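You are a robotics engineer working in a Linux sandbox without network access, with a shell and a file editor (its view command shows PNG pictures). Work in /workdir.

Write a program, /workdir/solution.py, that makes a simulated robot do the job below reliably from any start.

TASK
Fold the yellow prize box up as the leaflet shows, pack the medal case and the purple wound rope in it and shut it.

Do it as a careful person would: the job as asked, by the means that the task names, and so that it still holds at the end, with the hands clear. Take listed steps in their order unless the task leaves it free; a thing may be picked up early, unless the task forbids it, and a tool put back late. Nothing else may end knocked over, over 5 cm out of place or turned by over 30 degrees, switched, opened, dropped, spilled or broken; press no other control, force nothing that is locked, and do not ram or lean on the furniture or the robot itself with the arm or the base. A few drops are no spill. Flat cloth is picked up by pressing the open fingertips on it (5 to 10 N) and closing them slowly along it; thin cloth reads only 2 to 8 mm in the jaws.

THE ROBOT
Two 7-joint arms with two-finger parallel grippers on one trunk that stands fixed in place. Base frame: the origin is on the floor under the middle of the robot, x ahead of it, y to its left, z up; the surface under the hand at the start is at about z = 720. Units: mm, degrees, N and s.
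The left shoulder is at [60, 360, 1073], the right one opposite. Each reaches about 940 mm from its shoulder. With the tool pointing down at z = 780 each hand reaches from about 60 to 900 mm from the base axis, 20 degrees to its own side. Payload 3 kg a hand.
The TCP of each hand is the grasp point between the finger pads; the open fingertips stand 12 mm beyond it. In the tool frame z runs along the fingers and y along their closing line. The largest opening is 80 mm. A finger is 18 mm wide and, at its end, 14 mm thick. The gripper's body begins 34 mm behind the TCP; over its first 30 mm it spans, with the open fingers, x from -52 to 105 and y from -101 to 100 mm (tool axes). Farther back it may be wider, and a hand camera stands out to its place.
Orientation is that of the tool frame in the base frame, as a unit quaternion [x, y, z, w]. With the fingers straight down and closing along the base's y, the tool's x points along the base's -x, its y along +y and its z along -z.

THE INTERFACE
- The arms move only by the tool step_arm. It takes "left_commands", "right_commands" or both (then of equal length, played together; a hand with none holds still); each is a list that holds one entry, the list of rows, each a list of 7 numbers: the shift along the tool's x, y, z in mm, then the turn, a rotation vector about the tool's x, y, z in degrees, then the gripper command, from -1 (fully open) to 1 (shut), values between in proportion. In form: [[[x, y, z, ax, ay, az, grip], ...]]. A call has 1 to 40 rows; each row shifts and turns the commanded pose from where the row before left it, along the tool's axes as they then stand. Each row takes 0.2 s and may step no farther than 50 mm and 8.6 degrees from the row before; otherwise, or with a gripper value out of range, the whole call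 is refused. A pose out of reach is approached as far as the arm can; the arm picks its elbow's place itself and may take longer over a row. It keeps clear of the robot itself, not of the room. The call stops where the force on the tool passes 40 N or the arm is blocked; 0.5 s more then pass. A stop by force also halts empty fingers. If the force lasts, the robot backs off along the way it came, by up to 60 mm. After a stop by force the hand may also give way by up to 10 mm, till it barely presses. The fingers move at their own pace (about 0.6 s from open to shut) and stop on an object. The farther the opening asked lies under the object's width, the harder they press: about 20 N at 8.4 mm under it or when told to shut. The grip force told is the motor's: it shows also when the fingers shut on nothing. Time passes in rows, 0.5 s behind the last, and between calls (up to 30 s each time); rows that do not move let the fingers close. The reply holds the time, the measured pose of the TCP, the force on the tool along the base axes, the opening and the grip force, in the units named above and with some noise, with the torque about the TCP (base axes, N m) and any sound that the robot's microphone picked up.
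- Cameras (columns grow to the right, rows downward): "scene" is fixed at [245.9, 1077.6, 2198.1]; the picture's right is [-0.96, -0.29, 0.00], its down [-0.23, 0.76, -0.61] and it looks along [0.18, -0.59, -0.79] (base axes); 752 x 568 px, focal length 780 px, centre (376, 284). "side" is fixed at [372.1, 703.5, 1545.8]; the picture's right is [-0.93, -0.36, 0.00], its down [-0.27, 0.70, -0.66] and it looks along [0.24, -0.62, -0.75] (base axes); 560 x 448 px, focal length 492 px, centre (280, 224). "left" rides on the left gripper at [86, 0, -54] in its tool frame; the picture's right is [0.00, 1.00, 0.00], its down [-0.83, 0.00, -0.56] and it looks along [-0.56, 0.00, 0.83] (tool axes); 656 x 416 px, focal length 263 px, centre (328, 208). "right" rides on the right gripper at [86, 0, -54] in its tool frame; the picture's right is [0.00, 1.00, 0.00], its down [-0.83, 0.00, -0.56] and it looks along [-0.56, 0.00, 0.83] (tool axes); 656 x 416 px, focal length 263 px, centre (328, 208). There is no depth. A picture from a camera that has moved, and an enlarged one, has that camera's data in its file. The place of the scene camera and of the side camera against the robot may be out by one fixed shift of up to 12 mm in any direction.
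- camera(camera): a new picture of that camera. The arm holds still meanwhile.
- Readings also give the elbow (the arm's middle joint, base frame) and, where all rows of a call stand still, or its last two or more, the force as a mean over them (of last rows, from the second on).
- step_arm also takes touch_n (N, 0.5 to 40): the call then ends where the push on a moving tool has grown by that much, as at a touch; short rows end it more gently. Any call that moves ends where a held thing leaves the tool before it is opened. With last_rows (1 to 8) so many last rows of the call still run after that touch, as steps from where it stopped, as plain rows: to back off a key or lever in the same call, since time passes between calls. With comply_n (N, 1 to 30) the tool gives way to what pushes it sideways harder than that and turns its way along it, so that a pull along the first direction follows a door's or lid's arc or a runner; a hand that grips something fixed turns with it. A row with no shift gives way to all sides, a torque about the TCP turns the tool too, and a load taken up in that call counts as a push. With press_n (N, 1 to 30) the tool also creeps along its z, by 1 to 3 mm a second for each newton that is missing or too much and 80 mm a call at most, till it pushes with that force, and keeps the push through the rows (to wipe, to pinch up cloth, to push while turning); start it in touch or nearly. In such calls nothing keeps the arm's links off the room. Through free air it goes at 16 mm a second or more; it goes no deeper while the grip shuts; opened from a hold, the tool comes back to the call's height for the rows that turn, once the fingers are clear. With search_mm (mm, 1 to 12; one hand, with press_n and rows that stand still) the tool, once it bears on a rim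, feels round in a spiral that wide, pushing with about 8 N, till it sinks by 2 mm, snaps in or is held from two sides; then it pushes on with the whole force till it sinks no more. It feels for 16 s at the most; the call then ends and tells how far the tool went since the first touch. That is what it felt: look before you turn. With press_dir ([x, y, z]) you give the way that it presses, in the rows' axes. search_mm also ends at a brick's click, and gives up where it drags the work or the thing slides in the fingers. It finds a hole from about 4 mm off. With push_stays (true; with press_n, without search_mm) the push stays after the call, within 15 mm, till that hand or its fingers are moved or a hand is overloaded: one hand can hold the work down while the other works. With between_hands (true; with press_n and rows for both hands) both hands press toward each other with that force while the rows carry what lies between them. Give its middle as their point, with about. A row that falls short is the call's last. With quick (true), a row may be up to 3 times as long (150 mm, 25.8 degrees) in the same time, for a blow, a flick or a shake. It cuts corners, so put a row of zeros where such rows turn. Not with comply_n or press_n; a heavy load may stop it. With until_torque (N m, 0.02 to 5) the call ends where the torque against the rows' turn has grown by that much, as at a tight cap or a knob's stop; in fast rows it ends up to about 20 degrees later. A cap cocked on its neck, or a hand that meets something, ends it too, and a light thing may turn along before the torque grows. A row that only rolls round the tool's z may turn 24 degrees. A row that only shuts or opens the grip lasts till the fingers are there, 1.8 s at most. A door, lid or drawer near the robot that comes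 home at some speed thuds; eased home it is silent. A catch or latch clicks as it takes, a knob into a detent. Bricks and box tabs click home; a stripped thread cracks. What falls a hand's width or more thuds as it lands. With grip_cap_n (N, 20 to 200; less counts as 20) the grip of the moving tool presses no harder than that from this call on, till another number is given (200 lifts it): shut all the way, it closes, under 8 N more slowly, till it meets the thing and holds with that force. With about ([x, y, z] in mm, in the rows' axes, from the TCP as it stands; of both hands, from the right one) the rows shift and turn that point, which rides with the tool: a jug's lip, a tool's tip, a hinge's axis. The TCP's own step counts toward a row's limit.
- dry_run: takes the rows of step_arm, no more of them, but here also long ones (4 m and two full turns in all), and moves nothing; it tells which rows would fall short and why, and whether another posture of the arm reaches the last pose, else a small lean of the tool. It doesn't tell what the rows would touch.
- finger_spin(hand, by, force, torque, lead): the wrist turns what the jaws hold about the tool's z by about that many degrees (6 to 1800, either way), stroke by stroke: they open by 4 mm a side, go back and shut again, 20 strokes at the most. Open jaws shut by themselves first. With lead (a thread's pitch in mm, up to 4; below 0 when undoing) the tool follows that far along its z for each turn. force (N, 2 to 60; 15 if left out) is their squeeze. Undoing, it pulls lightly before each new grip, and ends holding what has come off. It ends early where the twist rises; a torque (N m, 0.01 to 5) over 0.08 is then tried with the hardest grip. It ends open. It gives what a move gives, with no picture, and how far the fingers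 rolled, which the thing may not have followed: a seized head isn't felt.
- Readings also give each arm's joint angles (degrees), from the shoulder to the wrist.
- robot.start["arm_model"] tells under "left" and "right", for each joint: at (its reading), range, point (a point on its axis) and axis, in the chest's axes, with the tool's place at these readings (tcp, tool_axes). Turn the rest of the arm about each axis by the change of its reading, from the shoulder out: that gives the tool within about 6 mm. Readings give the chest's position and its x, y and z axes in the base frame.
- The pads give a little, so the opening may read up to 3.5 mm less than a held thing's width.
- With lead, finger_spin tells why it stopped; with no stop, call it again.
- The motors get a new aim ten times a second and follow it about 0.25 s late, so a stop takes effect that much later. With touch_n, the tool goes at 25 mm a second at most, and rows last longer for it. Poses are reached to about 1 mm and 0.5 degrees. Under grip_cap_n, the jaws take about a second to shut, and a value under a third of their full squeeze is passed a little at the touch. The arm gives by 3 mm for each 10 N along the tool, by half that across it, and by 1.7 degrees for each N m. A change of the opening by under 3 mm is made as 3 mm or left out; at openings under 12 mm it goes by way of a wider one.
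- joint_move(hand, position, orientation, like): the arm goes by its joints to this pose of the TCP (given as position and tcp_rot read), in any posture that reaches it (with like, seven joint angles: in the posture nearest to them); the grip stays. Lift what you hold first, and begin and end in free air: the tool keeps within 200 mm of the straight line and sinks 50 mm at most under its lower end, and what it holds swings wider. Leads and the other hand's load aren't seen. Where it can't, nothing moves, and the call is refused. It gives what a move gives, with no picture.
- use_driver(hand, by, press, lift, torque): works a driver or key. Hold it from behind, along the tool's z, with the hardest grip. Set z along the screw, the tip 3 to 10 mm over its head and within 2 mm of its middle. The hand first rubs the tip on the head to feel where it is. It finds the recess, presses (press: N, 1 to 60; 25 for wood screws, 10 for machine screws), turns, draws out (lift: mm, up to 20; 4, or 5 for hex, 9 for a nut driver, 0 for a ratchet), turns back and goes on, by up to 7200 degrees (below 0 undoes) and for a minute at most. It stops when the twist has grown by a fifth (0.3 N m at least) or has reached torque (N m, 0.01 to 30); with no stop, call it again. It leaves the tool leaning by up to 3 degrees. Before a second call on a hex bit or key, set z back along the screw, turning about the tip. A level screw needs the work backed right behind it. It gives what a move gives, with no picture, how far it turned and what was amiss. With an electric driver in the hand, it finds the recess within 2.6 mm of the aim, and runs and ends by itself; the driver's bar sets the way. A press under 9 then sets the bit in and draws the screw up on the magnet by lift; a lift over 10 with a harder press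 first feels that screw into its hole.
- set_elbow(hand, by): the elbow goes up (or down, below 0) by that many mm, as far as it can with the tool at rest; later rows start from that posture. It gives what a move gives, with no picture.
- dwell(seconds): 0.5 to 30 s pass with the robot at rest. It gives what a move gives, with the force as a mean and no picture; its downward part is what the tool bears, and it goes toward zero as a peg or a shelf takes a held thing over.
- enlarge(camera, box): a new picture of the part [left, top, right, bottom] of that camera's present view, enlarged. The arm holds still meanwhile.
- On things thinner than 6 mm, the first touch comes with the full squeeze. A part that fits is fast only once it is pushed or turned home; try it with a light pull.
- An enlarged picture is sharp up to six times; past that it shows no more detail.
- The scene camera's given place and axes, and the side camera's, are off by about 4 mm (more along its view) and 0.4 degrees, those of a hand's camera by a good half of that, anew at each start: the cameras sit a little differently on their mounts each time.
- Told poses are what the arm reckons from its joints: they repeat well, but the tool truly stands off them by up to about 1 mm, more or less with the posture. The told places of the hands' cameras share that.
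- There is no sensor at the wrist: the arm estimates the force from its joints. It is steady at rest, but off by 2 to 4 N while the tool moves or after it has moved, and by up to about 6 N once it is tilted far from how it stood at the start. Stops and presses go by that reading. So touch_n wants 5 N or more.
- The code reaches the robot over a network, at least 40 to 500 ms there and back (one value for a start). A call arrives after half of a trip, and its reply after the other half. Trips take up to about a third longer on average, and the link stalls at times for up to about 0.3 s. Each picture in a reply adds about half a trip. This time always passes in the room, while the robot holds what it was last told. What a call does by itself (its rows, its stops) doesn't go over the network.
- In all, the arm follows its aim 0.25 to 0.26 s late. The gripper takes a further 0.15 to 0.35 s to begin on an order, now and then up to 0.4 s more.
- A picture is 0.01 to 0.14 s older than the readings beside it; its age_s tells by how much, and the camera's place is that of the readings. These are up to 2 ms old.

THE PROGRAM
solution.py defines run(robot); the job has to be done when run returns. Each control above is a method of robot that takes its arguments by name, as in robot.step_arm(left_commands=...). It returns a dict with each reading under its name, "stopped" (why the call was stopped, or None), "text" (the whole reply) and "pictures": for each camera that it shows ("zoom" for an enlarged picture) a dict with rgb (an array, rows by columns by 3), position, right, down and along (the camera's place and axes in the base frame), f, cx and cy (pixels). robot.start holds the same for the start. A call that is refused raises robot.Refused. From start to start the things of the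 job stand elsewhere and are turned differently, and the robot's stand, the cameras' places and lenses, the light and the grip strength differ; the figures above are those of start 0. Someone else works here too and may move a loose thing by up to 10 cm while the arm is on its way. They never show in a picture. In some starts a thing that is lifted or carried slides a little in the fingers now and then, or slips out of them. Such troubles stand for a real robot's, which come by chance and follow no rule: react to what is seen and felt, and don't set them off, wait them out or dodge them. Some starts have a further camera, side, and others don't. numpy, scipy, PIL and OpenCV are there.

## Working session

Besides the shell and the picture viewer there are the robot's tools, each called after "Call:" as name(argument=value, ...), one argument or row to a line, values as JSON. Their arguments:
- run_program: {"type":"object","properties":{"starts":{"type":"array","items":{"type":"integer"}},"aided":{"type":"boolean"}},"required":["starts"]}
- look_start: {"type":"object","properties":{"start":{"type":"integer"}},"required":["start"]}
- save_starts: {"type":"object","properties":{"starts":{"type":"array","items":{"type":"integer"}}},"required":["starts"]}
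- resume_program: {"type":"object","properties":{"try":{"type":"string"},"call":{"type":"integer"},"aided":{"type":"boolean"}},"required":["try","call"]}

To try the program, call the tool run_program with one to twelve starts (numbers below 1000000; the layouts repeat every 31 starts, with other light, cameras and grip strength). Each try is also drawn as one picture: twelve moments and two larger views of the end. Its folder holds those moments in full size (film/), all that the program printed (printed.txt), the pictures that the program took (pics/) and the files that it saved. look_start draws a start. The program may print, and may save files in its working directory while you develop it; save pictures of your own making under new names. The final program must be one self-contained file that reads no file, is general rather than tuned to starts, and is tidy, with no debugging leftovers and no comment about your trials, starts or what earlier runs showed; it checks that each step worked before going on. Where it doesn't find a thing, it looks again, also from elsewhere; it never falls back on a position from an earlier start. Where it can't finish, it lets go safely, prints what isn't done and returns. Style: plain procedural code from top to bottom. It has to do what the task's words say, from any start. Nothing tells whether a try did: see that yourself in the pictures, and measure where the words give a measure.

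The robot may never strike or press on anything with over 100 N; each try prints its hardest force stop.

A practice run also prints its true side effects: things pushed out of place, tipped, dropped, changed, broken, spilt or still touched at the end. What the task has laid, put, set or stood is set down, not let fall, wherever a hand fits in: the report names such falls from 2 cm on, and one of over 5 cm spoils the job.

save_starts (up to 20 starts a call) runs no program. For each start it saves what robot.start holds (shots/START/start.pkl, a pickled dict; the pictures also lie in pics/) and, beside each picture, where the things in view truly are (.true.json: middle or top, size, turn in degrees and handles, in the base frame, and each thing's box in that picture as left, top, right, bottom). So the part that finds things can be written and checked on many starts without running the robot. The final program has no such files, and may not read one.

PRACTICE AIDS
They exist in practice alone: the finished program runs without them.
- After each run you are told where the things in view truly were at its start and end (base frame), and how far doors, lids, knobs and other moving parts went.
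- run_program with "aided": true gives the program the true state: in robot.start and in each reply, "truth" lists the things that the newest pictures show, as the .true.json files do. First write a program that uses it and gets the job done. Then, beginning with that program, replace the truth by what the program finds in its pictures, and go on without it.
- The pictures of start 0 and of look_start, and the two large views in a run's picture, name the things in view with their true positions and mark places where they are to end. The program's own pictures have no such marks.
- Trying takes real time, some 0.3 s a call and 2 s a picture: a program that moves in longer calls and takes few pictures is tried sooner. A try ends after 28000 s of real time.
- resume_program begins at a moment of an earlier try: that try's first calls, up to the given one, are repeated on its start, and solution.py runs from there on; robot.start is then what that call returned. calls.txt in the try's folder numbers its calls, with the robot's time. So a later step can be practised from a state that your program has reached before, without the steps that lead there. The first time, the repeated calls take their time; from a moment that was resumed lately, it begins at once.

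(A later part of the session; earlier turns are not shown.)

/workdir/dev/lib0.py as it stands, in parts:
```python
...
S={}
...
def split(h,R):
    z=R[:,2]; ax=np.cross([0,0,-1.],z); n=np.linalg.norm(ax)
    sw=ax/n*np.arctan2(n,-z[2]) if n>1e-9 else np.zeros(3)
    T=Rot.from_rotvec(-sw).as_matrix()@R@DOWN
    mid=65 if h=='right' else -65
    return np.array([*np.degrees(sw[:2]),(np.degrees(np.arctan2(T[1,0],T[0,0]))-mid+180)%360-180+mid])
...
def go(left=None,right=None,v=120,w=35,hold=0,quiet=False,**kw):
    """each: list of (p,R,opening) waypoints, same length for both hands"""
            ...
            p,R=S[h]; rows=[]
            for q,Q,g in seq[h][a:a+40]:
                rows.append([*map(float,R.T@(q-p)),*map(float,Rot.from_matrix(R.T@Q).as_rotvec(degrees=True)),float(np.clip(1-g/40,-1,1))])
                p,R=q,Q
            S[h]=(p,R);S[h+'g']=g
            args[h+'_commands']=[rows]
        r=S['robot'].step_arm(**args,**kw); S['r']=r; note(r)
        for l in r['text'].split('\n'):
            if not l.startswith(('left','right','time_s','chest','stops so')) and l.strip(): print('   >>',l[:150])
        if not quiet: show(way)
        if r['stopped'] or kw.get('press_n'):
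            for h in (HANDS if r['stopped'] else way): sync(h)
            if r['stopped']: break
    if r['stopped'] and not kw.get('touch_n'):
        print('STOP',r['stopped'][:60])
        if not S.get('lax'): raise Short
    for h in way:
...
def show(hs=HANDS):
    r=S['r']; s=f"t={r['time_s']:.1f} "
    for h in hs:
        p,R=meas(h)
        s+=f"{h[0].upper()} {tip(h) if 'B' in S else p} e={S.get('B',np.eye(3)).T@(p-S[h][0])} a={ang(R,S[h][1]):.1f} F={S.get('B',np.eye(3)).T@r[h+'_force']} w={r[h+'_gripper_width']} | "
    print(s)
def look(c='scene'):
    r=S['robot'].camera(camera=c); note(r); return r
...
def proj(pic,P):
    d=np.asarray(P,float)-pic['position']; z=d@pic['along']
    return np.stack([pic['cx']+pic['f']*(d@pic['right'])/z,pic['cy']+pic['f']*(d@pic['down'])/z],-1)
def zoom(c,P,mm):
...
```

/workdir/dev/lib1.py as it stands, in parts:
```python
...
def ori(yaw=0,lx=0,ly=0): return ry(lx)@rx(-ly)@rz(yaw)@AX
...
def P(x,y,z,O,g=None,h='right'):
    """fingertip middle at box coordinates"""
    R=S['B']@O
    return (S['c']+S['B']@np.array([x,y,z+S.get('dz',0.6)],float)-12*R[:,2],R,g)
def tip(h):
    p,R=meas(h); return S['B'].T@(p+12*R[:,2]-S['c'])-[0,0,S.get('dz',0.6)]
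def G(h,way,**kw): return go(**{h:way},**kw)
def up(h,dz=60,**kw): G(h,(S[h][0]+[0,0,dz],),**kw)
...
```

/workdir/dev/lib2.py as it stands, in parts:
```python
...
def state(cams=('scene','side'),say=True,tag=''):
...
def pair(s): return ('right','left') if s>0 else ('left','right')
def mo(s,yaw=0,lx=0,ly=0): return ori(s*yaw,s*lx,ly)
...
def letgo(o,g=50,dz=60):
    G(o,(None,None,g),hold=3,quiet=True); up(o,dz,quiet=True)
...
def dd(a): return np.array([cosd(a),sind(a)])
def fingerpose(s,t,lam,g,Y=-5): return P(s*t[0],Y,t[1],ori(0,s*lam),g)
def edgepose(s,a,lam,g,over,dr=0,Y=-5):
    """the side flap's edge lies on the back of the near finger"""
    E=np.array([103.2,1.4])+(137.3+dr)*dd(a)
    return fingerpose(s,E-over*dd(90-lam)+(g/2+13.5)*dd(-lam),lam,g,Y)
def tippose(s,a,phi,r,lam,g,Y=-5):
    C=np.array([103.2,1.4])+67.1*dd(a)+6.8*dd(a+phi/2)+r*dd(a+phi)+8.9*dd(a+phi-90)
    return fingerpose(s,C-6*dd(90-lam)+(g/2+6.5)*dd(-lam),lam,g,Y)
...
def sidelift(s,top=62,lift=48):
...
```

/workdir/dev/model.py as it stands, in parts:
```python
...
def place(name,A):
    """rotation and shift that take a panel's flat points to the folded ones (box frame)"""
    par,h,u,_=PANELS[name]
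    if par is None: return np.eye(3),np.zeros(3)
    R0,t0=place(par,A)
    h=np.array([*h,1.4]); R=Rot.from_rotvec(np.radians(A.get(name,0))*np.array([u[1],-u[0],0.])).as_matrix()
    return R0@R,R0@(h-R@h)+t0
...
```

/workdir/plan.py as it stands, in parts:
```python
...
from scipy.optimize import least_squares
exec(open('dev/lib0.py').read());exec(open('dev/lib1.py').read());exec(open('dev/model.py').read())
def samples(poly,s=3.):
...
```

Call:
resume_program(
  try="runs/060_start18",
  call=261,
  aided=true,
)

```text
start 18: the program ran to its end; ended at 424 s after 21 calls; force stops 0; side effects: prize box front is still touched; picture: runs/061_start18/film.png
truly, at the start (base frame, mm): yellow prize box middle [506.0, 49.0, 721.0], turned -82.0 degrees; medal case middle [592.0, -296.0, 728.0], turned 169.0 degrees; yellow prize box inside top [510.0, 50.0, 723.0], turned -82.0 degrees; purple wound rope middle [644.0, 465.0, 736.0], turned -83.0 degrees; yellow prize box right inner wall middle [534.0, -159.0, 721.0], turned to 0.0 degrees (shut 90.0, open 0.0); yellow prize box right wall top middle [529.0, -123.0, 721.0], turned to 0.0 degrees (shut 90.0, open 0.0); yellow prize box right outer wall middle [524.0, -86.0, 721.0], turned to -0.0 degrees (shut 90.0, open 0.0); yellow prize box right front ear middle [436.0, -86.0, 721.0], turned to -0.0 degrees (shut 90.0, open 0.0); yellow prize box right back ear middle [609.0, -63.0, 721.0], turned to 0.0 degrees (shut 90.0, open 0.0); yellow prize box left inner wall middle [479.0, 258.0, 721.0], turned to 0.0 degrees (shut 90.0, open 0.0); yellow prize box left wall top middle [484.0, 222.0, 721.0], turned to 0.0 degrees (shut 90.0, open 0.0); yellow prize box right lid wing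 middle [696.0, -43.0, 721.0], turned to 0.0 degrees (shut 90.0, open 0.0); yellow prize box left back ear middle [577.0, 184.0, 721.0], turned to 0.0 degrees (shut 90.0, open 0.0); yellow prize box left outer wall middle [488.0, 185.0, 721.0], turned to -0.0 degrees (shut 90.0, open 0.0); yellow prize box front wall middle [418.0, 38.0, 721.0], turned to 0.0 degrees (shut 90.0, open 0.0); yellow prize box left lid wing middle [666.0, 188.0, 721.0], turned to 0.0 degrees (shut 90.0, open 0.0)
truly, at the end (base frame, mm): yellow prize box middle [442.0, 21.0, 722.0], turned -87.0 degrees; medal case middle [592.0, -296.0, 728.0], turned 169.0 degrees; yellow prize box inside top [446.0, 21.0, 723.0], turned -87.0 degrees; purple wound rope middle [644.0, 465.0, 736.0], turned -83.0 degrees; yellow prize box right wall top middle [447.0, -79.0, 790.0], turned to 69.6 degrees (shut 90.0, open 0.0); yellow prize box front wall middle [384.0, 18.0, 755.0], turned to 85.7 degrees (shut 90.0, open 0.0); yellow prize box left front ear middle [404.0, 118.0, 755.0], turned to 92.1 degrees (shut 90.0, open 0.0); yellow prize box right inner wall middle [447.0, -75.0, 758.0], turned to 108.6 degrees (shut 90.0, open 0.0); yellow prize box right outer wall middle [447.0, -82.0, 755.0], turned to 89.8 degrees (shut 90.0, open 0.0); yellow prize box right front ear middle [414.0, -80.0, 755.0], turned to 89.5 degrees (shut 90.0, open 0.0); yellow prize box left outer wall middle [436.0, 158.0, 722.0], turned to 0.3 degrees (shut 90.0, open 0.0); yellow prize box right back ear middle [535.0, -73.0, 746.0], turned to 93.0 degrees (shut 90.0, open 0.0); yellow prize box left wall top middle [434.0, 195.0, 722.0], turned to -0.1 degrees (shut 90.0, open 0.0); yellow prize box left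 back ear middle [525.0, 124.0, 746.0], turned to 93.1 degrees (shut 90.0, open 0.0); yellow prize box back wall middle [531.0, 26.0, 722.0], turned to 0.1 degrees (shut 90.0, open 0.0); yellow prize box left inner wall middle [432.0, 231.0, 722.0], turned to -0.2 degrees (shut 90.0, open 0.0)
truly, parts that move: yellow prize box right inner wall turns from 90 (shut) to 0 (open) degrees: 0 at the start, 0 to 110 on the way, 108.6 at the end; yellow prize box right wall top turns from 90 (shut) to 0 (open) degrees: 0 at the start, 0 to 98.1 on the way, 69.6 at the end; yellow prize box right outer wall turns from 90 (shut) to 0 (open) degrees: -0 at the start, -0 to 90.4 on the way, 89.8 at the end; yellow prize box right front ear turns from 90 (shut) to 0 (open) degrees: -0 at the start, -0 to 90.4 on the way, 89.5 at the end; yellow prize box right back ear turns from 90 (shut) to 0 (open) degrees: 0 at the start, 0 to 93.1 on the way, 93 at the end; yellow prize box left inner wall turns from 90 (shut) to 0 (open) degrees: 0 at the start, -0.2 to 0 on the way, -0.2 at the end; yellow prize box left wall top turns from 90 (shut) to 0 (open) degrees: 0 at the start, -0.1 to 0 on the way, -0.1 at the end; yellow prize box right lid wing turns from 90 (shut) to 0 (open) degrees: 0 at the start, 0 to 0 on the way, 0 at the end
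 [] t=410 box [442.1  21.1] -87.3 tilt 0 bearL=93 bearR=93 fearL=92 fearR=90 front=86 innerR=109 outerR=90 topR=70
t=414.3 R [98.8 -3.9 73.2] e=[-0.2  1.1  0.2] a=0.1 F=[-0.2 -0.2  0.9] w=0.0 | 
 [73] t=414 box [442.1  21.1] -87.3 tilt 0 bearL=93 bearR=93 fearL=92 fearR=90 front=86 innerR=109 outerR=90 topR=70
[89.8, 69.5, 108.9]
t=416.2 R [99.  -4.  71.8] e=[0.  1.  1.8] a=0.1 F=[ 0.5 -0.4  4.8] w=0.0 | 
 [70] t=416 box [442.2  21.2] -87.2 tilt 0 bearL=93 bearR=93 fearL=92 fearR=90 front=86 innerR=109 outerR=90 topR=70
[89.8, 69.7, 108.7]
t=418.0 R [98.9 -4.  71.6] e=[-0.   1.   3.6] a=0.2 F=[ 1.6 -2.4 11.4] w=0.0 | 
 [68] t=418 box [442.2  21.2] -87.2 tilt 0 bearL=93 bearR=93 fearL=92 fearR=90 front=86 innerR=109 outerR=90 topR=70
[89.9, 69.7, 108.7]
t=419.8 R [98.6 -3.9 71.6] e=[-0.3  1.1  5.6] a=0.2 F=[ 1.9 -3.3 14.1] w=0.0 | 
 [66] t=420 box [442.2  21.3] -87.2 tilt 0 bearL=93 bearR=93 fearL=92 fearR=90 front=86 innerR=109 outerR=90 topR=69
[90.2, 69.4, 108.9]
t=421.6 R [98.3 -4.  71.6] e=[-0.7  1.   7.6] a=0.2 F=[ 3.2 -4.8 18.9] w=0.0 | 
 [64] t=422 box [442.3  21.3] -87.2 tilt 0 bearL=93 bearR=93 fearL=92 fearR=90 front=86 innerR=109 outerR=90 topR=69
[90.4, 69.2, 109.1]
t=423.3 R [98.7 -4.8 93.9] e=[-0.3  0.4 -0.1] a=0.1 F=[-0.9 -0.2 -0.6] w=0.0 | 
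 [] t=423 box [442.2  21.2] -87.2 tilt 0 bearL=93 bearR=93 fearL=92 fearR=90 front=86 innerR=109 outerR=90 topR=70
```

```bash
cd /workdir; python3 - <<'E'
s=open('dev/lib0.py').read()
s=s.replace("if not l.startswith(('left','right','time_s','chest','stops so'))","if not l.startswith(('left_','right_','left joints','right joints','time_s','chest','stops so'))")
open('dev/lib0.py','w').write(s)
E
cat >> dev/lib2.py <<'E'
def peek(h,Q,mm):
    pic=look(h)['pictures'][h]; Pw=S['c']+S['B']@Q
    u,v=proj(pic,Pw); s=pic['f']*mm/np.linalg.norm(Pw-pic['position'])
    try: S['robot'].enlarge(camera=h,box=[int(max(0,u-s*1.5)),int(max(0,v-s)),int(min(656,u+s*1.5)),int(min(416,v+s))])
    except Exception as e: print('no zoom',e)
E
cat > dev/e23.py <<'E'
def job(robot):
    state(); S['check']=0; h='right'; s=1
    letgo('left'); G('left',P(-200,0,150,mo(1,-90,-15),80),quiet=True)
    G(h,[P(99,60,130,ori(90),80),P(70,110,110,ori(180),80),P(70,90,50,ori(180,0,20),80)],quiet=True)
    peek(h,np.array([96,40,30]),45);peek(h,np.array([96,35,4]),12)
    G(h,[P(70,110,130,ori(180),80),P(99,0,130,ori(0),80),P(200,0,130,ori(0),80)],quiet=True)
    h='left'
    G(h,[P(40,0,100,mo(1,-90,-15),80),P(20,10,70,mo(1,-90,-25),80)],quiet=True)
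    peek(h,np.array([96,28,4]),15)
E
./m dev/e23.py
```

```text
(no output)
```

Call:
resume_program(
  try="runs/060_start18",
  call=261,
  aided=true,
)

```text
start 18: the program ran to its end; ended at 435 s after 14 calls; force stops 0; side effects: none; picture: runs/062_start18/film.png
truly, at the start (base frame, mm): yellow prize box middle [506.0, 49.0, 721.0], turned -82.0 degrees; medal case middle [592.0, -296.0, 728.0], turned 169.0 degrees; yellow prize box inside top [510.0, 50.0, 723.0], turned -82.0 degrees; purple wound rope middle [644.0, 465.0, 736.0], turned -83.0 degrees; yellow prize box right inner wall middle [534.0, -159.0, 721.0], turned to 0.0 degrees (shut 90.0, open 0.0); yellow prize box right wall top middle [529.0, -123.0, 721.0], turned to 0.0 degrees (shut 90.0, open 0.0); yellow prize box right outer wall middle [524.0, -86.0, 721.0], turned to -0.0 degrees (shut 90.0, open 0.0); yellow prize box right front ear middle [436.0, -86.0, 721.0], turned to -0.0 degrees (shut 90.0, open 0.0); yellow prize box right back ear middle [609.0, -63.0, 721.0], turned to 0.0 degrees (shut 90.0, open 0.0); yellow prize box left inner wall middle [479.0, 258.0, 721.0], turned to 0.0 degrees (shut 90.0, open 0.0); yellow prize box left wall top middle [484.0, 222.0, 721.0], turned to 0.0 degrees (shut 90.0, open 0.0); yellow prize box right lid wing middle [696.0, -43.0, 721.0], turned to 0.0 degrees (shut 90.0, open 0.0); yellow prize box left back ear middle [577.0, 184.0, 721.0], turned to 0.0 degrees (shut 90.0, open 0.0); yellow prize box left outer wall middle [488.0, 185.0, 721.0], turned to -0.0 degrees (shut 90.0, open 0.0); yellow prize box front wall middle [418.0, 38.0, 721.0], turned to 0.0 degrees (shut 90.0, open 0.0); yellow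 prize box left lid wing middle [666.0, 188.0, 721.0], turned to 0.0 degrees (shut 90.0, open 0.0)
truly, at the end (base frame, mm): yellow prize box middle [442.0, 21.0, 722.0], turned -87.0 degrees; medal case middle [592.0, -296.0, 728.0], turned 169.0 degrees; yellow prize box inside top [446.0, 21.0, 723.0], turned -87.0 degrees; purple wound rope middle [644.0, 465.0, 736.0], turned -83.0 degrees; yellow prize box front wall middle [384.0, 18.0, 755.0], turned to 85.8 degrees (shut 90.0, open 0.0); yellow prize box right wall top middle [447.0, -79.0, 790.0], turned to 69.5 degrees (shut 90.0, open 0.0); yellow prize box right inner wall middle [447.0, -75.0, 758.0], turned to 109.0 degrees (shut 90.0, open 0.0); yellow prize box right outer wall middle [447.0, -82.0, 755.0], turned to 89.8 degrees (shut 90.0, open 0.0); yellow prize box right front ear middle [414.0, -80.0, 755.0], turned to 89.5 degrees (shut 90.0, open 0.0); yellow prize box back wall middle [531.0, 25.0, 722.0], turned to 0.0 degrees (shut 90.0, open 0.0); yellow prize box right back ear middle [534.0, -73.0, 746.0], turned to 93.1 degrees (shut 90.0, open 0.0); yellow prize box left front ear middle [404.0, 118.0, 755.0], turned to 92.1 degrees (shut 90.0, open 0.0); yellow prize box left back ear middle [525.0, 124.0, 746.0], turned to 93.2 degrees (shut 90.0, open 0.0); yellow prize box left outer wall middle [436.0, 158.0, 722.0], turned to 0.3 degrees (shut 90.0, open 0.0); yellow prize box lid middle [618.0, 29.0, 722.0], turned to -0.0 degrees (shut 90.0, open 0.0); yellow prize box left wall top middle [434.0, 195.0, 722.0], turned to -0.1 degrees (shut 90.0, open 0.0)
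truly, parts that move: yellow prize box right inner wall turns from 90 (shut) to 0 (open) degrees: 0 at the start, 0 to 109 on the way, 109 at the end; yellow prize box right wall top turns from 90 (shut) to 0 (open) degrees: 0 at the start, 0 to 69.5 on the way, 69.5 at the end; yellow prize box right outer wall turns from 90 (shut) to 0 (open) degrees: -0 at the start, -0 to 89.8 on the way, 89.8 at the end; yellow prize box right front ear turns from 90 (shut) to 0 (open) degrees: -0 at the start, -0 to 89.5 on the way, 89.5 at the end; yellow prize box right back ear turns from 90 (shut) to 0 (open) degrees: 0 at the start, 0 to 93.1 on the way, 93.1 at the end; yellow prize box left inner wall turns from 90 (shut) to 0 (open) degrees: 0 at the start, -0.2 to 0 on the way, -0.2 at the end; yellow prize box left wall top turns from 90 (shut) to 0 (open) degrees: 0 at the start, -0.1 to 0 on the way, -0.1 at the end; yellow prize box right lid wing turns from 90 (shut) to 0 (open) degrees: 0 at the start, 0 to 0.2 on the way, 0.2 at the end
 [] t=410 box [442.1  21.1] -87.3 tilt 0 bearL=93 bearR=93 fearL=92 fearR=90 front=86 innerR=109 outerR=90 topR=70
```

```bash
cd /workdir; python3 - <<'E'
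import glob
from PIL import Image
fs=sorted(glob.glob(sorted(glob.glob('runs/*'))[-1]+'/pics/*zoom.png'))[-3:]
W=Image.new('RGB',(656*3,440))
for i,f in enumerate(fs): W.paste(Image.open(f).rotate(180).point(lambda v:min(255,int(255*(v/200)**.75))),(656*i,0))
W.save('pics/mo.png')
E
```

```text
(no output)
```

View /workdir/pics/mo.png

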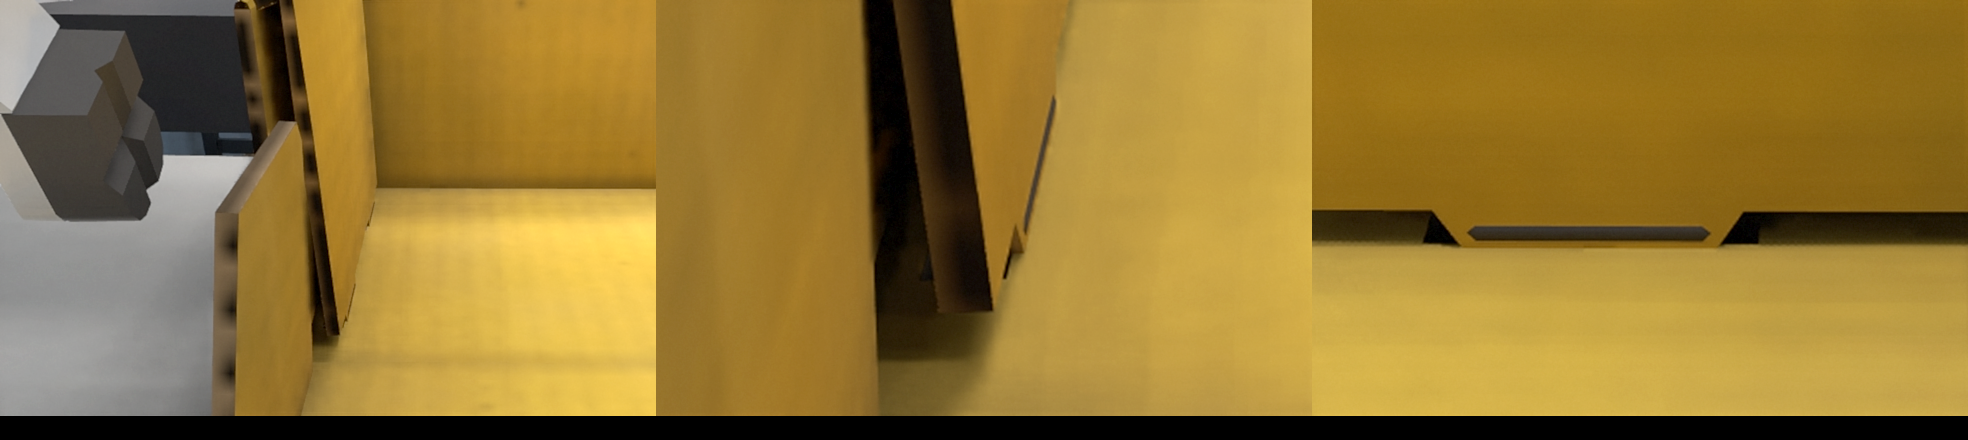

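```bash
cd /workdir; cat > dev/e23.py <<'E'
def job(robot):
    state(); S['check']=0; h='right'; s=1
    letgo('left'); G('left',P(-300,0,150,mo(1,-90,-15),80),quiet=True)
    G(h,[P(50,30,130,ori(90),80),P(-30,50,100,ori(90),80),P(-90,50,40,ori(90),80)],quiet=True)
    peek(h,np.array([-95,28,2]),12)
    G(h,[P(-90,50,100,ori(90),80),P(-170,50,100,ori(90),80),P(-175,35,35,ori(90),80)],quiet=True)
    peek(h,np.array([-95,28,2]),12)
    G(h,[P(-190,35,15,ori(90),80)],quiet=True)
    peek(h,np.array([-242,28,2]),12)
    G(h,[P(-175,35,110,ori(90),80),P(200,0,130,ori(0),80)],quiet=True)
    h='left'
    G(h,[P(-100,50,100,mo(1,-90,-15),80),P(-110,50,40,mo(1,-90,-15),80)],quiet=True)
    peek(h,np.array([-95,28,2]),12)
    for k,v in S['truth'].items():
        if k in('yellow prize box','inside','right inner wall','left inner wall'): print(v)
E
./m dev/e23.py
cat > zz.py <<'E'
import glob,sys
from PIL import Image
n=int(sys.argv[1]);w=int(sys.argv[2]) if len(sys.argv)>2 else 500
fs=sorted(glob.glob(sorted(glob.glob('runs/*'))[-1]+'/pics/*zoom.png'),key=lambda f:int(f.split('/')[-1].split('_')[0]))[-n:]
W=Image.new('RGB',(w*n,w*2//3))
for i,f in enumerate(fs): W.paste(Image.open(f).rotate(180).resize((w,w*2//3),Image.LANCZOS).point(lambda v:min(255,int(255*(v/220)**.75))),(w*i,0))
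W.save('pics/mo.png')
E
```

```text
(no output)
```

Call:
resume_program(
  try="runs/060_start18",
  call=261,
  aided=true,
)

```text
start 18: the program ran to its end; ended at 436 s after 18 calls; force stops 1, the hardest at 40 N; side effects: prize box left back ear is still touched; picture: runs/063_start18/film.png
truly, at the start (base frame, mm): yellow prize box middle [506.0, 49.0, 721.0], turned -82.0 degrees; medal case middle [592.0, -296.0, 728.0], turned 169.0 degrees; yellow prize box inside top [510.0, 50.0, 723.0], turned -82.0 degrees; purple wound rope middle [644.0, 465.0, 736.0], turned -83.0 degrees; yellow prize box right inner wall middle [534.0, -159.0, 721.0], turned to 0.0 degrees (shut 90.0, open 0.0); yellow prize box right wall top middle [529.0, -123.0, 721.0], turned to 0.0 degrees (shut 90.0, open 0.0); yellow prize box right outer wall middle [524.0, -86.0, 721.0], turned to -0.0 degrees (shut 90.0, open 0.0); yellow prize box right front ear middle [436.0, -86.0, 721.0], turned to -0.0 degrees (shut 90.0, open 0.0); yellow prize box right back ear middle [609.0, -63.0, 721.0], turned to 0.0 degrees (shut 90.0, open 0.0); yellow prize box left inner wall middle [479.0, 258.0, 721.0], turned to 0.0 degrees (shut 90.0, open 0.0); yellow prize box left wall top middle [484.0, 222.0, 721.0], turned to 0.0 degrees (shut 90.0, open 0.0); yellow prize box right lid wing middle [696.0, -43.0, 721.0], turned to 0.0 degrees (shut 90.0, open 0.0); yellow prize box left back ear middle [577.0, 184.0, 721.0], turned to 0.0 degrees (shut 90.0, open 0.0); yellow prize box left outer wall middle [488.0, 185.0, 721.0], turned to -0.0 degrees (shut 90.0, open 0.0); yellow prize box front wall middle [418.0, 38.0, 721.0], turned to 0.0 degrees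 (shut 90.0, open 0.0); yellow prize box left lid wing middle [666.0, 188.0, 721.0], turned to 0.0 degrees (shut 90.0, open 0.0)
truly, at the end (base frame, mm): yellow prize box middle [443.0, 21.0, 722.0], turned -87.0 degrees; medal case middle [592.0, -296.0, 728.0], turned 169.0 degrees; yellow prize box inside top [447.0, 22.0, 723.0], turned -87.0 degrees; purple wound rope middle [644.0, 465.0, 736.0], turned -83.0 degrees; yellow prize box left back ear middle [526.0, 125.0, 746.0], turned to 89.1 degrees (shut 90.0, open 0.0); yellow prize box left outer wall middle [437.0, 158.0, 722.0], turned to 0.3 degrees (shut 90.0, open 0.0); yellow prize box left front ear middle [405.0, 119.0, 755.0], turned to 92.1 degrees (shut 90.0, open 0.0); yellow prize box left wall top middle [435.0, 195.0, 722.0], turned to -0.1 degrees (shut 90.0, open 0.0); yellow prize box right wall top middle [447.0, -79.0, 790.0], turned to 69.5 degrees (shut 90.0, open 0.0); yellow prize box left inner wall middle [433.0, 231.0, 722.0], turned to -0.2 degrees (shut 90.0, open 0.0); yellow prize box back wall middle [532.0, 25.0, 721.0], turned to -0.0 degrees (shut 90.0, open 0.0); yellow prize box left lid wing middle [614.0, 146.0, 722.0], turned to 0.6 degrees (shut 90.0, open 0.0); yellow prize box right outer wall middle [447.0, -82.0, 755.0], turned to 89.8 degrees (shut 90.0, open 0.0); yellow prize box right inner wall middle [447.0, -75.0, 758.0], turned to 108.9 degrees (shut 90.0, open 0.0); yellow prize box right front ear middle [414.0, -80.0, 755.0], turned to 89.5 degrees (shut 90.0, open 0.0); yellow prize box front wall middle [385.0, 19.0, 755.0], turned to 85.8 degrees (shut 90.0, open 0.0)
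truly, parts that move: yellow prize box right inner wall turns from 90 (shut) to 0 (open) degrees: 0 at the start, 0 to 109 on the way, 108.9 at the end; yellow prize box right wall top turns from 90 (shut) to 0 (open) degrees: 0 at the start, 0 to 69.5 on the way, 69.5 at the end; yellow prize box right outer wall turns from 90 (shut) to 0 (open) degrees: -0 at the start, -0 to 89.8 on the way, 89.8 at the end; yellow prize box right front ear turns from 90 (shut) to 0 (open) degrees: -0 at the start, -0 to 89.5 on the way, 89.5 at the end; yellow prize box right back ear turns from 90 (shut) to 0 (open) degrees: 0 at the start, 0 to 93.1 on the way, 93.1 at the end; yellow prize box left inner wall turns from 90 (shut) to 0 (open) degrees: 0 at the start, -0.2 to 0 on the way, -0.2 at the end; yellow prize box left wall top turns from 90 (shut) to 0 (open) degrees: 0 at the start, -0.1 to 0 on the way, -0.1 at the end; yellow prize box right lid wing turns from 90 (shut) to 0 (open) degrees: 0 at the start, 0 to 0.2 on the way, 0.2 at the end
 [] t=410 box [442.1  21.1] -87.3 tilt 0 bearL=93 bearR=93 fearL=92 fearR=90 front=86 innerR=109 outerR=90 topR=70
   >> stopped in row 12 (left hand): the force on the tool passed its limit at 40 N (the readings are from after the stop); the commanded pose is now the me
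STOP stopped in row 12 (left hand): the force on the tool passed 
 [FAILED] t=436 box [442.7  21.2] -87.5 tilt 0 bearL=89 bearR?=93 fearL=92 fearR=90 front=86 innerR=109 outerR=90 topR=70 wingL=1
```

```bash
cd /workdir; python3 zz.py 4
```

```text
(no output)
```

View /workdir/pics/mo.png

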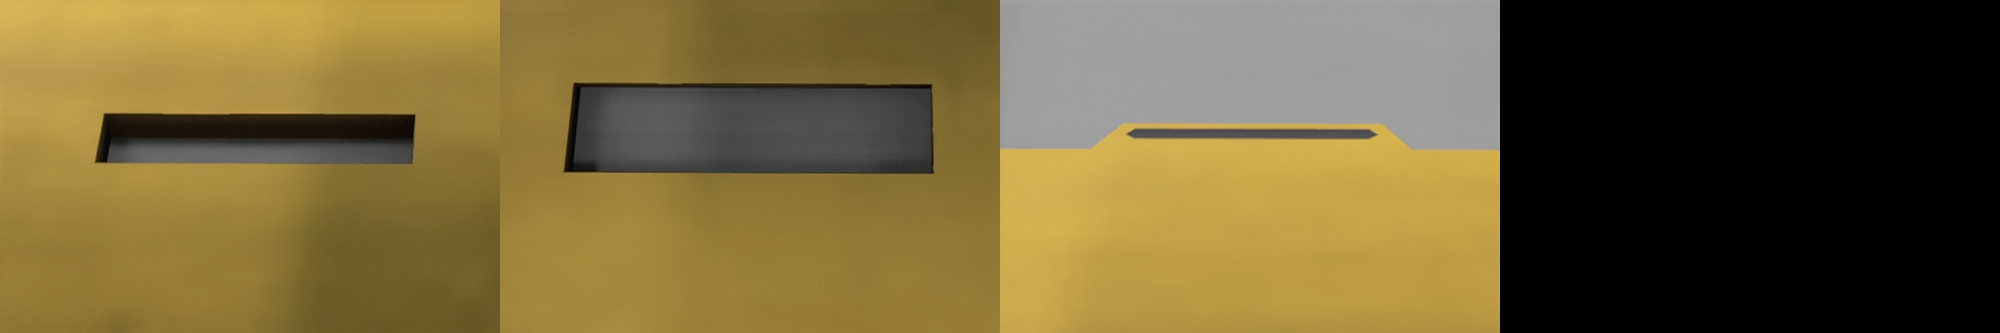

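```bash
cd /workdir; cat > dev/e23.py <<'E'
def st(t):
    state(say=False); A=S['A']; o,p,i=[A[k+'R'] for k in('outer','top','inner')]
    q=np.array([103.2,1.4])+67.1*dd(o)+6.8*dd(o+p)+65.8*dd(o+p+i)
    print(t,o,p,i,np.round(q,2).tolist(),'tip',tip('right'),'F',S['B'].T@S['r']['right_force'],S['r']['right_gripper_width'],S['r']['right_grasp_force'])
def job(robot):
    state(); S['check']=0; h='right'; s=1
    G(h,[P(100,-5,90,ori(0),20),P(100,-5,29,ori(0),20)],quiet=True); st('down')
    G(h,(None,None,6),hold=6,quiet=True); st('sq')
    for z in (24,21,18,16):
        G(h,P(100,-5,z,ori(0)),v=15,hold=2,quiet=True); st(z)
    G(h,(None,None,30),hold=3,quiet=True); st('open')
    up(h,70,quiet=True); st('up')
E
./m dev/e23.py
```

```text
(no output)
```

Call:
resume_program(
  try="runs/060_start18",
  call=261,
  aided=true,
)

```text
start 18: the program ran to its end; ended at 428 s after 26 calls; force stops 0; side effects: prize box front is still touched; picture: runs/064_start18/film.png
truly, at the start (base frame, mm): yellow prize box middle [506.0, 49.0, 721.0], turned -82.0 degrees; medal case middle [592.0, -296.0, 728.0], turned 169.0 degrees; yellow prize box inside top [510.0, 50.0, 723.0], turned -82.0 degrees; purple wound rope middle [644.0, 465.0, 736.0], turned -83.0 degrees; yellow prize box right inner wall middle [534.0, -159.0, 721.0], turned to 0.0 degrees (shut 90.0, open 0.0); yellow prize box right wall top middle [529.0, -123.0, 721.0], turned to 0.0 degrees (shut 90.0, open 0.0); yellow prize box right outer wall middle [524.0, -86.0, 721.0], turned to -0.0 degrees (shut 90.0, open 0.0); yellow prize box right front ear middle [436.0, -86.0, 721.0], turned to -0.0 degrees (shut 90.0, open 0.0); yellow prize box right back ear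 middle [609.0, -63.0, 721.0], turned to 0.0 degrees (shut 90.0, open 0.0); yellow prize box left inner wall middle [479.0, 258.0, 721.0], turned to 0.0 degrees (shut 90.0, open 0.0); yellow prize box left wall top middle [484.0, 222.0, 721.0], turned to 0.0 degrees (shut 90.0, open 0.0); yellow prize box right lid wing middle [696.0, -43.0, 721.0], turned to 0.0 degrees (shut 90.0, open 0.0); yellow prize box left back ear middle [577.0, 184.0, 721.0], turned to 0.0 degrees (shut 90.0, open 0.0); yellow prize box left outer wall middle [488.0, 185.0, 721.0], turned to -0.0 degrees (shut 90.0, open 0.0); yellow prize box front wall middle [418.0, 38.0, 721.0], turned to 0.0 degrees (shut 90.0, open 0.0); yellow prize box left lid wing middle [666.0, 188.0, 721.0], turned to 0.0 degrees (shut 90.0, open 0.0)
truly, at the end (base frame, mm): yellow prize box middle [442.0, 21.0, 722.0], turned -87.0 degrees; medal case middle [592.0, -296.0, 728.0], turned 169.0 degrees; yellow prize box inside top [446.0, 21.0, 723.0], turned -87.0 degrees; purple wound rope middle [644.0, 465.0, 736.0], turned -83.0 degrees; yellow prize box right wall top middle [446.0, -79.0, 789.0], turned to 82.7 degrees (shut 90.0, open 0.0); yellow prize box front wall middle [384.0, 18.0, 755.0], turned to 86.3 degrees (shut 90.0, open 0.0); yellow prize box left front ear middle [404.0, 118.0, 755.0], turned to 92.1 degrees (shut 90.0, open 0.0); yellow prize box right inner wall middle [446.0, -75.0, 756.0], turned to 96.9 degrees (shut 90.0, open 0.0); yellow prize box right outer wall middle [447.0, -82.0, 755.0], turned to 89.6 degrees (shut 90.0, open 0.0); yellow prize box right front ear middle [414.0, -80.0, 755.0], turned to 89.5 degrees (shut 90.0, open 0.0); yellow prize box right back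 ear middle [534.0, -73.0, 746.0], turned to 93.0 degrees (shut 90.0, open 0.0); yellow prize box left outer wall middle [435.0, 158.0, 722.0], turned to 0.3 degrees (shut 90.0, open 0.0); yellow prize box left wall top middle [433.0, 195.0, 722.0], turned to -0.1 degrees (shut 90.0, open 0.0); yellow prize box left back ear middle [525.0, 124.0, 746.0], turned to 93.1 degrees (shut 90.0, open 0.0); yellow prize box back wall middle [531.0, 25.0, 722.0], turned to 0.0 degrees (shut 90.0, open 0.0); yellow prize box left inner wall middle [432.0, 231.0, 722.0], turned to -0.2 degrees (shut 90.0, open 0.0)
truly, parts that move: yellow prize box right inner wall turns from 90 (shut) to 0 (open) degrees: 0 at the start, 0 to 110.3 on the way, 96.9 at the end; yellow prize box right wall top turns from 90 (shut) to 0 (open) degrees: 0 at the start, 0 to 82.7 on the way, 82.7 at the end; yellow prize box right outer wall turns from 90 (shut) to 0 (open) degrees: -0 at the start, -0 to 90.3 on the way, 89.6 at the end; yellow prize box right front ear turns from 90 (shut) to 0 (open) degrees: -0 at the start, -0 to 89.9 on the way, 89.5 at the end; yellow prize box right back ear turns from 90 (shut) to 0 (open) degrees: 0 at the start, 0 to 93.1 on the way, 93 at the end; yellow prize box left inner wall turns from 90 (shut) to 0 (open) degrees: 0 at the start, -0.2 to 0 on the way, -0.2 at the end; yellow prize box left wall top turns from 90 (shut) to 0 (open) degrees: 0 at the start, -0.1 to 0 on the way, -0.1 at the end; yellow prize box right lid wing turns from 90 (shut) to 0 (open) degrees: 0 at the start, 0 to 0 on the way, 0 at the end
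 [] t=410 box [442.1  21.1] -87.3 tilt 0 bearL=93 bearR=93 fearL=92 fearR=90 front=86 innerR=109 outerR=90 topR=70
down 89.8 69.5 109.0 [95.12, 5.13] tip [99.5 -4.2 29. ] F [-0.6 -0.1 -0.1] 20.0 0.2
sq 90.0 69.8 110.3 [96.93, 5.05] tip [99.4 -4.3 29.1] F [-0.5  0.  -0.4] 9.1 30.0
24 90.0 69.8 110.3 [96.93, 5.05] tip [99.5 -4.4 29. ] F [ 2.1 -3.7 12.4] 9.1 30.3
21 90.2 69.7 110.3 [96.81, 5.04] tip [99.4 -4.4 29. ] F [ 3.4 -6.1 20.2] 9.1 30.4
18 90.3 70.9 109.1 [96.76, 4.89] tip [99.1 -4.3 28.9] F [ 5.1 -8.5 27.7] 9.1 29.8
   >> heard: click, click
16 90.3 82.6 97.8 [96.9, 3.54] tip [99.4 -3.6 25.5] F [ 4.  -7.1 23.7] 9.4 19.0
open 89.6 82.7 97.0 [96.13, 3.61] tip [99.2 -2.8 25.4] F [ 0.8 -0.1  0.9] 30.4 0.1
up 89.6 82.7 96.9 [96.01, 3.62] tip [99.5 -4.1 85.7] F [-0.1  0.2  0.3] 30.4 0.0
```

```bash
cd /workdir; cat >> dev/lib2.py <<'E'
def earpose(b,g,s=-1,ear=None,Y=95,z=34,l0=64):
    """the hand that holds a back ear while the back wall stands at b"""
    ear=93 if ear is None else ear
    R,t=place('bear'+'RL'[s<0],{'back':b,'bear'+'RL'[s<0]:ear})
    R0,_=place('bear'+'RL'[s<0],{'back':0,'bear'+'RL'[s<0]:90})
    return P(*(R@[s*(100+z-1.4),Y,1.4]+t),R@R0.T@ori(0,0,l0),g)
def backwall(top=91):
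    h='left'; S['moving']=['back','lid','tuck','bearL','bearR','wingL','wingR']
    p,R,_=earpose(0,30,ear=90)
    go(left=[P(-110,0,150,ori(0),30),(p+[0,0,60],R,30),(p,R,30)],right=P(260,-5,150,ori(0,20),50),quiet=True)
    G(h,(None,None,0),hold=5,quiet=True,grip_cap_n=200); show([h]); print(S['r']['left_grasp_force'])
    for b in ((5,10,15,20,25,30),(35,40,45,50,55,60),(65,70,75,80,85,88)):
        G(h,[earpose(a,0,ear=90) for a in b],quiet=True); show([h]); state(tag=b[-1])
def roll(s,g=50):
    h,o=pair(s); n='RL'[s<0]; S['moving']=['outer'+n,'top'+n,'inner'+n]
    a0=25
    G(h,[edgepose(s,a0+20,25,g,18,35),edgepose(s,a0,25,g,18,15)],quiet=True)
    G(h,[edgepose(s,a,25,g,18) for a in range(a0,66,5)]+[tippose(s,a,0,55,25,g) for a in range(70,91,5)],v=60,quiet=True); state(tag='up')
    G(h,[tippose(s,90,f,np.interp(f,[0,90],[55,42]),np.interp(f,[30,90],[25,0]),g) for f in range(10,91,10)],v=50,quiet=True); show(); state(tag='level')
    G(h,fingerpose(s,(92,28),0,g),v=40,quiet=True); state(tag='down')
    for g in (38,26,16):
        G(h,fingerpose(s,(107.8-g/2,28),0,None),v=30,quiet=True)
        G(h,(None,None,g),hold=2,quiet=True)
    show(); state(tag=g)
    G(h,(None,None,0),hold=6,grip_cap_n=20); state(tag='shut'); print(S['r'][h+'_grasp_force'])
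    G(h,(None,),hold=8,press_n=28); state(tag='pressed')
E
cat > dev/e24.py <<'E'
def job(robot):
    state(); S['A'].update(front=86); S['rightg']=0
    up('right',100,quiet=True)
    sidelift(-1)
    up('left',100,quiet=True)
    backwall()
E
./m dev/e24.py
```

```text
(no output)
```

Call:
resume_program(
  try="runs/057_start18",
  call=212,
  aided=true,
)

```text
start 18: the program ran to its end; ended at 415 s after 39 calls; force stops 0; side effects: prize box left back ear is still touched; picture: runs/065_start18/film.png
truly, at the start (base frame, mm): yellow prize box middle [506.0, 49.0, 721.0], turned -82.0 degrees; medal case middle [592.0, -296.0, 728.0], turned 169.0 degrees; yellow prize box inside top [510.0, 50.0, 723.0], turned -82.0 degrees; purple wound rope middle [644.0, 465.0, 736.0], turned -83.0 degrees; yellow prize box right inner wall middle [534.0, -159.0, 721.0], turned to 0.0 degrees (shut 90.0, open 0.0); yellow prize box right wall top middle [529.0, -123.0, 721.0], turned to 0.0 degrees (shut 90.0, open 0.0); yellow prize box right outer wall middle [524.0, -86.0, 721.0], turned to -0.0 degrees (shut 90.0, open 0.0); yellow prize box right front ear middle [436.0, -86.0, 721.0], turned to -0.0 degrees (shut 90.0, open 0.0); yellow prize box right back ear middle [609.0, -63.0, 721.0], turned to 0.0 degrees (shut 90.0, open 0.0); yellow prize box left inner wall middle [479.0, 258.0, 721.0], turned to 0.0 degrees (shut 90.0, open 0.0); yellow prize box left wall top middle [484.0, 222.0, 721.0], turned to 0.0 degrees (shut 90.0, open 0.0); yellow prize box right lid wing middle [696.0, -43.0, 721.0], turned to 0.0 degrees (shut 90.0, open 0.0); yellow prize box left back ear middle [577.0, 184.0, 721.0], turned to 0.0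 degrees (shut 90.0, open 0.0); yellow prize box left outer wall middle [488.0, 185.0, 721.0], turned to -0.0 degrees (shut 90.0, open 0.0); yellow prize box front wall middle [418.0, 38.0, 721.0], turned to 0.0 degrees (shut 90.0, open 0.0); yellow prize box left lid wing middle [666.0, 188.0, 721.0], turned to 0.0 degrees (shut 90.0, open 0.0)
truly, at the end (base frame, mm): yellow prize box middle [443.0, 15.0, 721.0], turned -89.0 degrees; medal case middle [592.0, -296.0, 728.0], turned 169.0 degrees; yellow prize box inside top [447.0, 15.0, 723.0], turned -89.0 degrees; purple wound rope middle [644.0, 465.0, 736.0], turned -83.0 degrees; yellow prize box left back ear middle [473.0, 116.0, 755.0], turned to 89.5 degrees (shut 90.0, open 0.0); yellow prize box left front ear middle [407.0, 113.0, 755.0], turned to 92.2 degrees (shut 90.0, open 0.0); yellow prize box left outer wall middle [440.0, 149.0, 734.0], turned to 22.6 degrees (shut 90.0, open 0.0); yellow prize box left wall top middle [439.0, 183.0, 749.0], turned to 0.9 degrees (shut 90.0, open 0.0); yellow prize box left lid wing middle [502.0, 133.0, 842.0], turned to 0.2 degrees (shut 90.0, open 0.0); yellow prize box left inner wall middle [438.0, 216.0, 764.0], turned to 1.0 degrees (shut 90.0, open 0.0); yellow prize box back wall middle [500.0, 16.0, 755.0], turned to 87.3 degrees (shut 90.0, open 0.0); yellow prize box front wall middle [385.0, 13.0, 755.0], turned to 85.9 degrees (shut 90.0, open 0.0); yellow prize box lid middle [504.0, 16.0, 842.0], turned to -0.3 degrees (shut 90.0, open 0.0); yellow prize box right inner wall middle [448.0, -187.0, 763.0], turned to 1.0 degrees (shut 90.0, open 0.0); yellow prize box right wall top middle [447.0, -154.0, 748.0], turned to 0.9 degrees (shut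 90.0, open 0.0); yellow prize box right lid wing middle [507.0, -101.0, 842.0], turned to 0.2 degrees (shut 90.0, open 0.0)
truly, parts that move: yellow prize box right inner wall turns from 90 (shut) to 0 (open) degrees: 0 at the start, -0.3 to 9.4 on the way, 1 at the end; yellow prize box right wall top turns from 90 (shut) to 0 (open) degrees: 0 at the start, -0.2 to 10.2 on the way, 0.9 at the end; yellow prize box right outer wall turns from 90 (shut) to 0 (open) degrees: -0 at the start, -0 to 55.9 on the way, 22.8 at the end; yellow prize box right front ear turns from 90 (shut) to 0 (open) degrees: -0 at the start, -0 to 90.1 on the way, 90.1 at the end; yellow prize box right back ear turns from 90 (shut) to 0 (open) degrees: 0 at the start, 0 to 93.3 on the way, 93.1 at the end; yellow prize box left inner wall turns from 90 (shut) to 0 (open) degrees: 0 at the start, -0.3 to 9.2 on the way, 1 at the end; yellow prize box left wall top turns from 90 (shut) to 0 (open) degrees: 0 at the start, -0.2 to 10 on the way, 0.9 at the end; yellow prize box right lid wing turns from 90 (shut) to 0 (open) degrees: 0 at the start, 0 to 0.2 on the way, 0.2 at the end
 [] t=366 box [440.9  21. ] -88.2 tilt 0 bearL=93 bearR=93 fearL=92 fearR=90 front=86 innerR=1 outerL=1 outerR=25 topR=1
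pinch 2.9
 [raised] t=379 box [443.7  19.8] -88.5 tilt 8 bearL=93 bearR=93 fearL=92 fearR=90 front=78 innerR=1 outerR=25 topR=1
{'left inner wall': [438.0, 230.0, 762.0], 'right inner wall': [451.0, -180.0, 807.0]}
 [lowered] t=383 box [441.8  19.3] -89.4 tilt 0 bearL=93 bearR=93 fearL=92 fearR=90 front=86 innerL=4 innerR=1 outerL=8 outerR=25 topL=5 topR=1
 [25] t=386 box [441.8  18.7] -89.7 tilt 0 bearL=93 bearR=93 fearL=92 fearR=90 front=86 innerL=8 innerR=1 outerL=18 outerR=25 topL=8 topR=1
 [45] t=388 box [441.9  19.1] -89.7 tilt 0 bearL=93 bearR=93 fearL=92 fearR=90 front=86 innerL=9 innerR=1 outerL=37 outerR=25 topL=10 topR=1
 [62] t=391 box [441.9  19.2] -89.6 tilt 0 bearL=93 bearR=93 fearL=92 fearR=90 front=86 innerL=7 innerR=1 outerL=56 outerR=25 topL=8 topR=1
 [peeled] t=397 box [441.   20.1] -89.2 tilt 0 bearL=93 bearR=93 fearL=92 fearR=90 front=86 innerL=1 innerR=1 outerL=25 outerR=24 topL=1 topR=1
t=407.7 L [-99.2  94.8  34.1] e=[ 0.8 -0.2  0. ] a=0.5 F=[-2.7  1.7  4. ] w=2.1 | 
44.9
t=409.6 L [-100.1   73.    49.7] e=[-0.1 -0.3  0.3] a=0.6 F=[-1.9  2.3  2. ] w=2.1 | 
 [30] t=410 box [441.2  18.3] -88.9 tilt 0 back=29 bearL=89 bearR=93 fearL=92 fearR?=90 front=86 innerL=1 innerR=1 outerL=23 outerR=23 topL=1 topR=1
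t=412.0 L [-99.6  47.3  52.4] e=[0.4 0.3 0.5] a=0.4 F=[-1.8  1.8  0. ] w=2.1 | 
 [60] t=412 box [441.8  16.5] -88.7 tilt 0 back=59 bearL=90 bearR?=93 fearL=92 fearR?=90 front=86 innerL=1 innerR=1 outerL=23 outerR?=23 topL=1 topR=1
t=414.4 L [-99.6  24.5  42.4] e=[0.3 0.1 0.3] a=0.4 F=[-0.4  1.9  2.1] w=2.1 | 
 [88] t=414 box [442.9  14.7] -88.7 tilt 0 back=87 bearL=90 bearR?=93 fearL=92 fearR?=90 front=86 innerL=1 innerR=1 outerL=23 outerR?=23 topL=1 topR=1
```

```bash
cd /workdir; tail -3 runs/065_start18/calls.txt | tr '\n' ';'; cat > dev/e25.py <<'E'
def job(robot):
    state(); S['A'].update(front=86,bearR=93,fearR=90,outerR=23); S['leftg']=0
    roll(1)
    G('right',(None,None,30),hold=3); state(tag='R open'); 
    G('right',(None,None,0),hold=5,grip_cap_n=20)
    S['moving']=['bearL','back','lid','tuck','wingL']
    G('left',(None,None,30),hold=3); state(tag='L open')
    p,R=S['left']
    G('left',[(p-R[:,2]*60,),P(-200,-5,160,ori(0),50)],quiet=True); state(tag='L away')
    roll(-1)
    go(left=(None,None,30),right=(None,None,30),hold=3); state(tag='open')
    go(left=(S['left'][0]+[0,0,70],),right=(S['right'][0]+[0,0,70],)); state(tag='up')
E
./m dev/e25.py
```

```text
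249 414.4 s step_arm;250 414.7 s camera;251 415.0 s camera;
```

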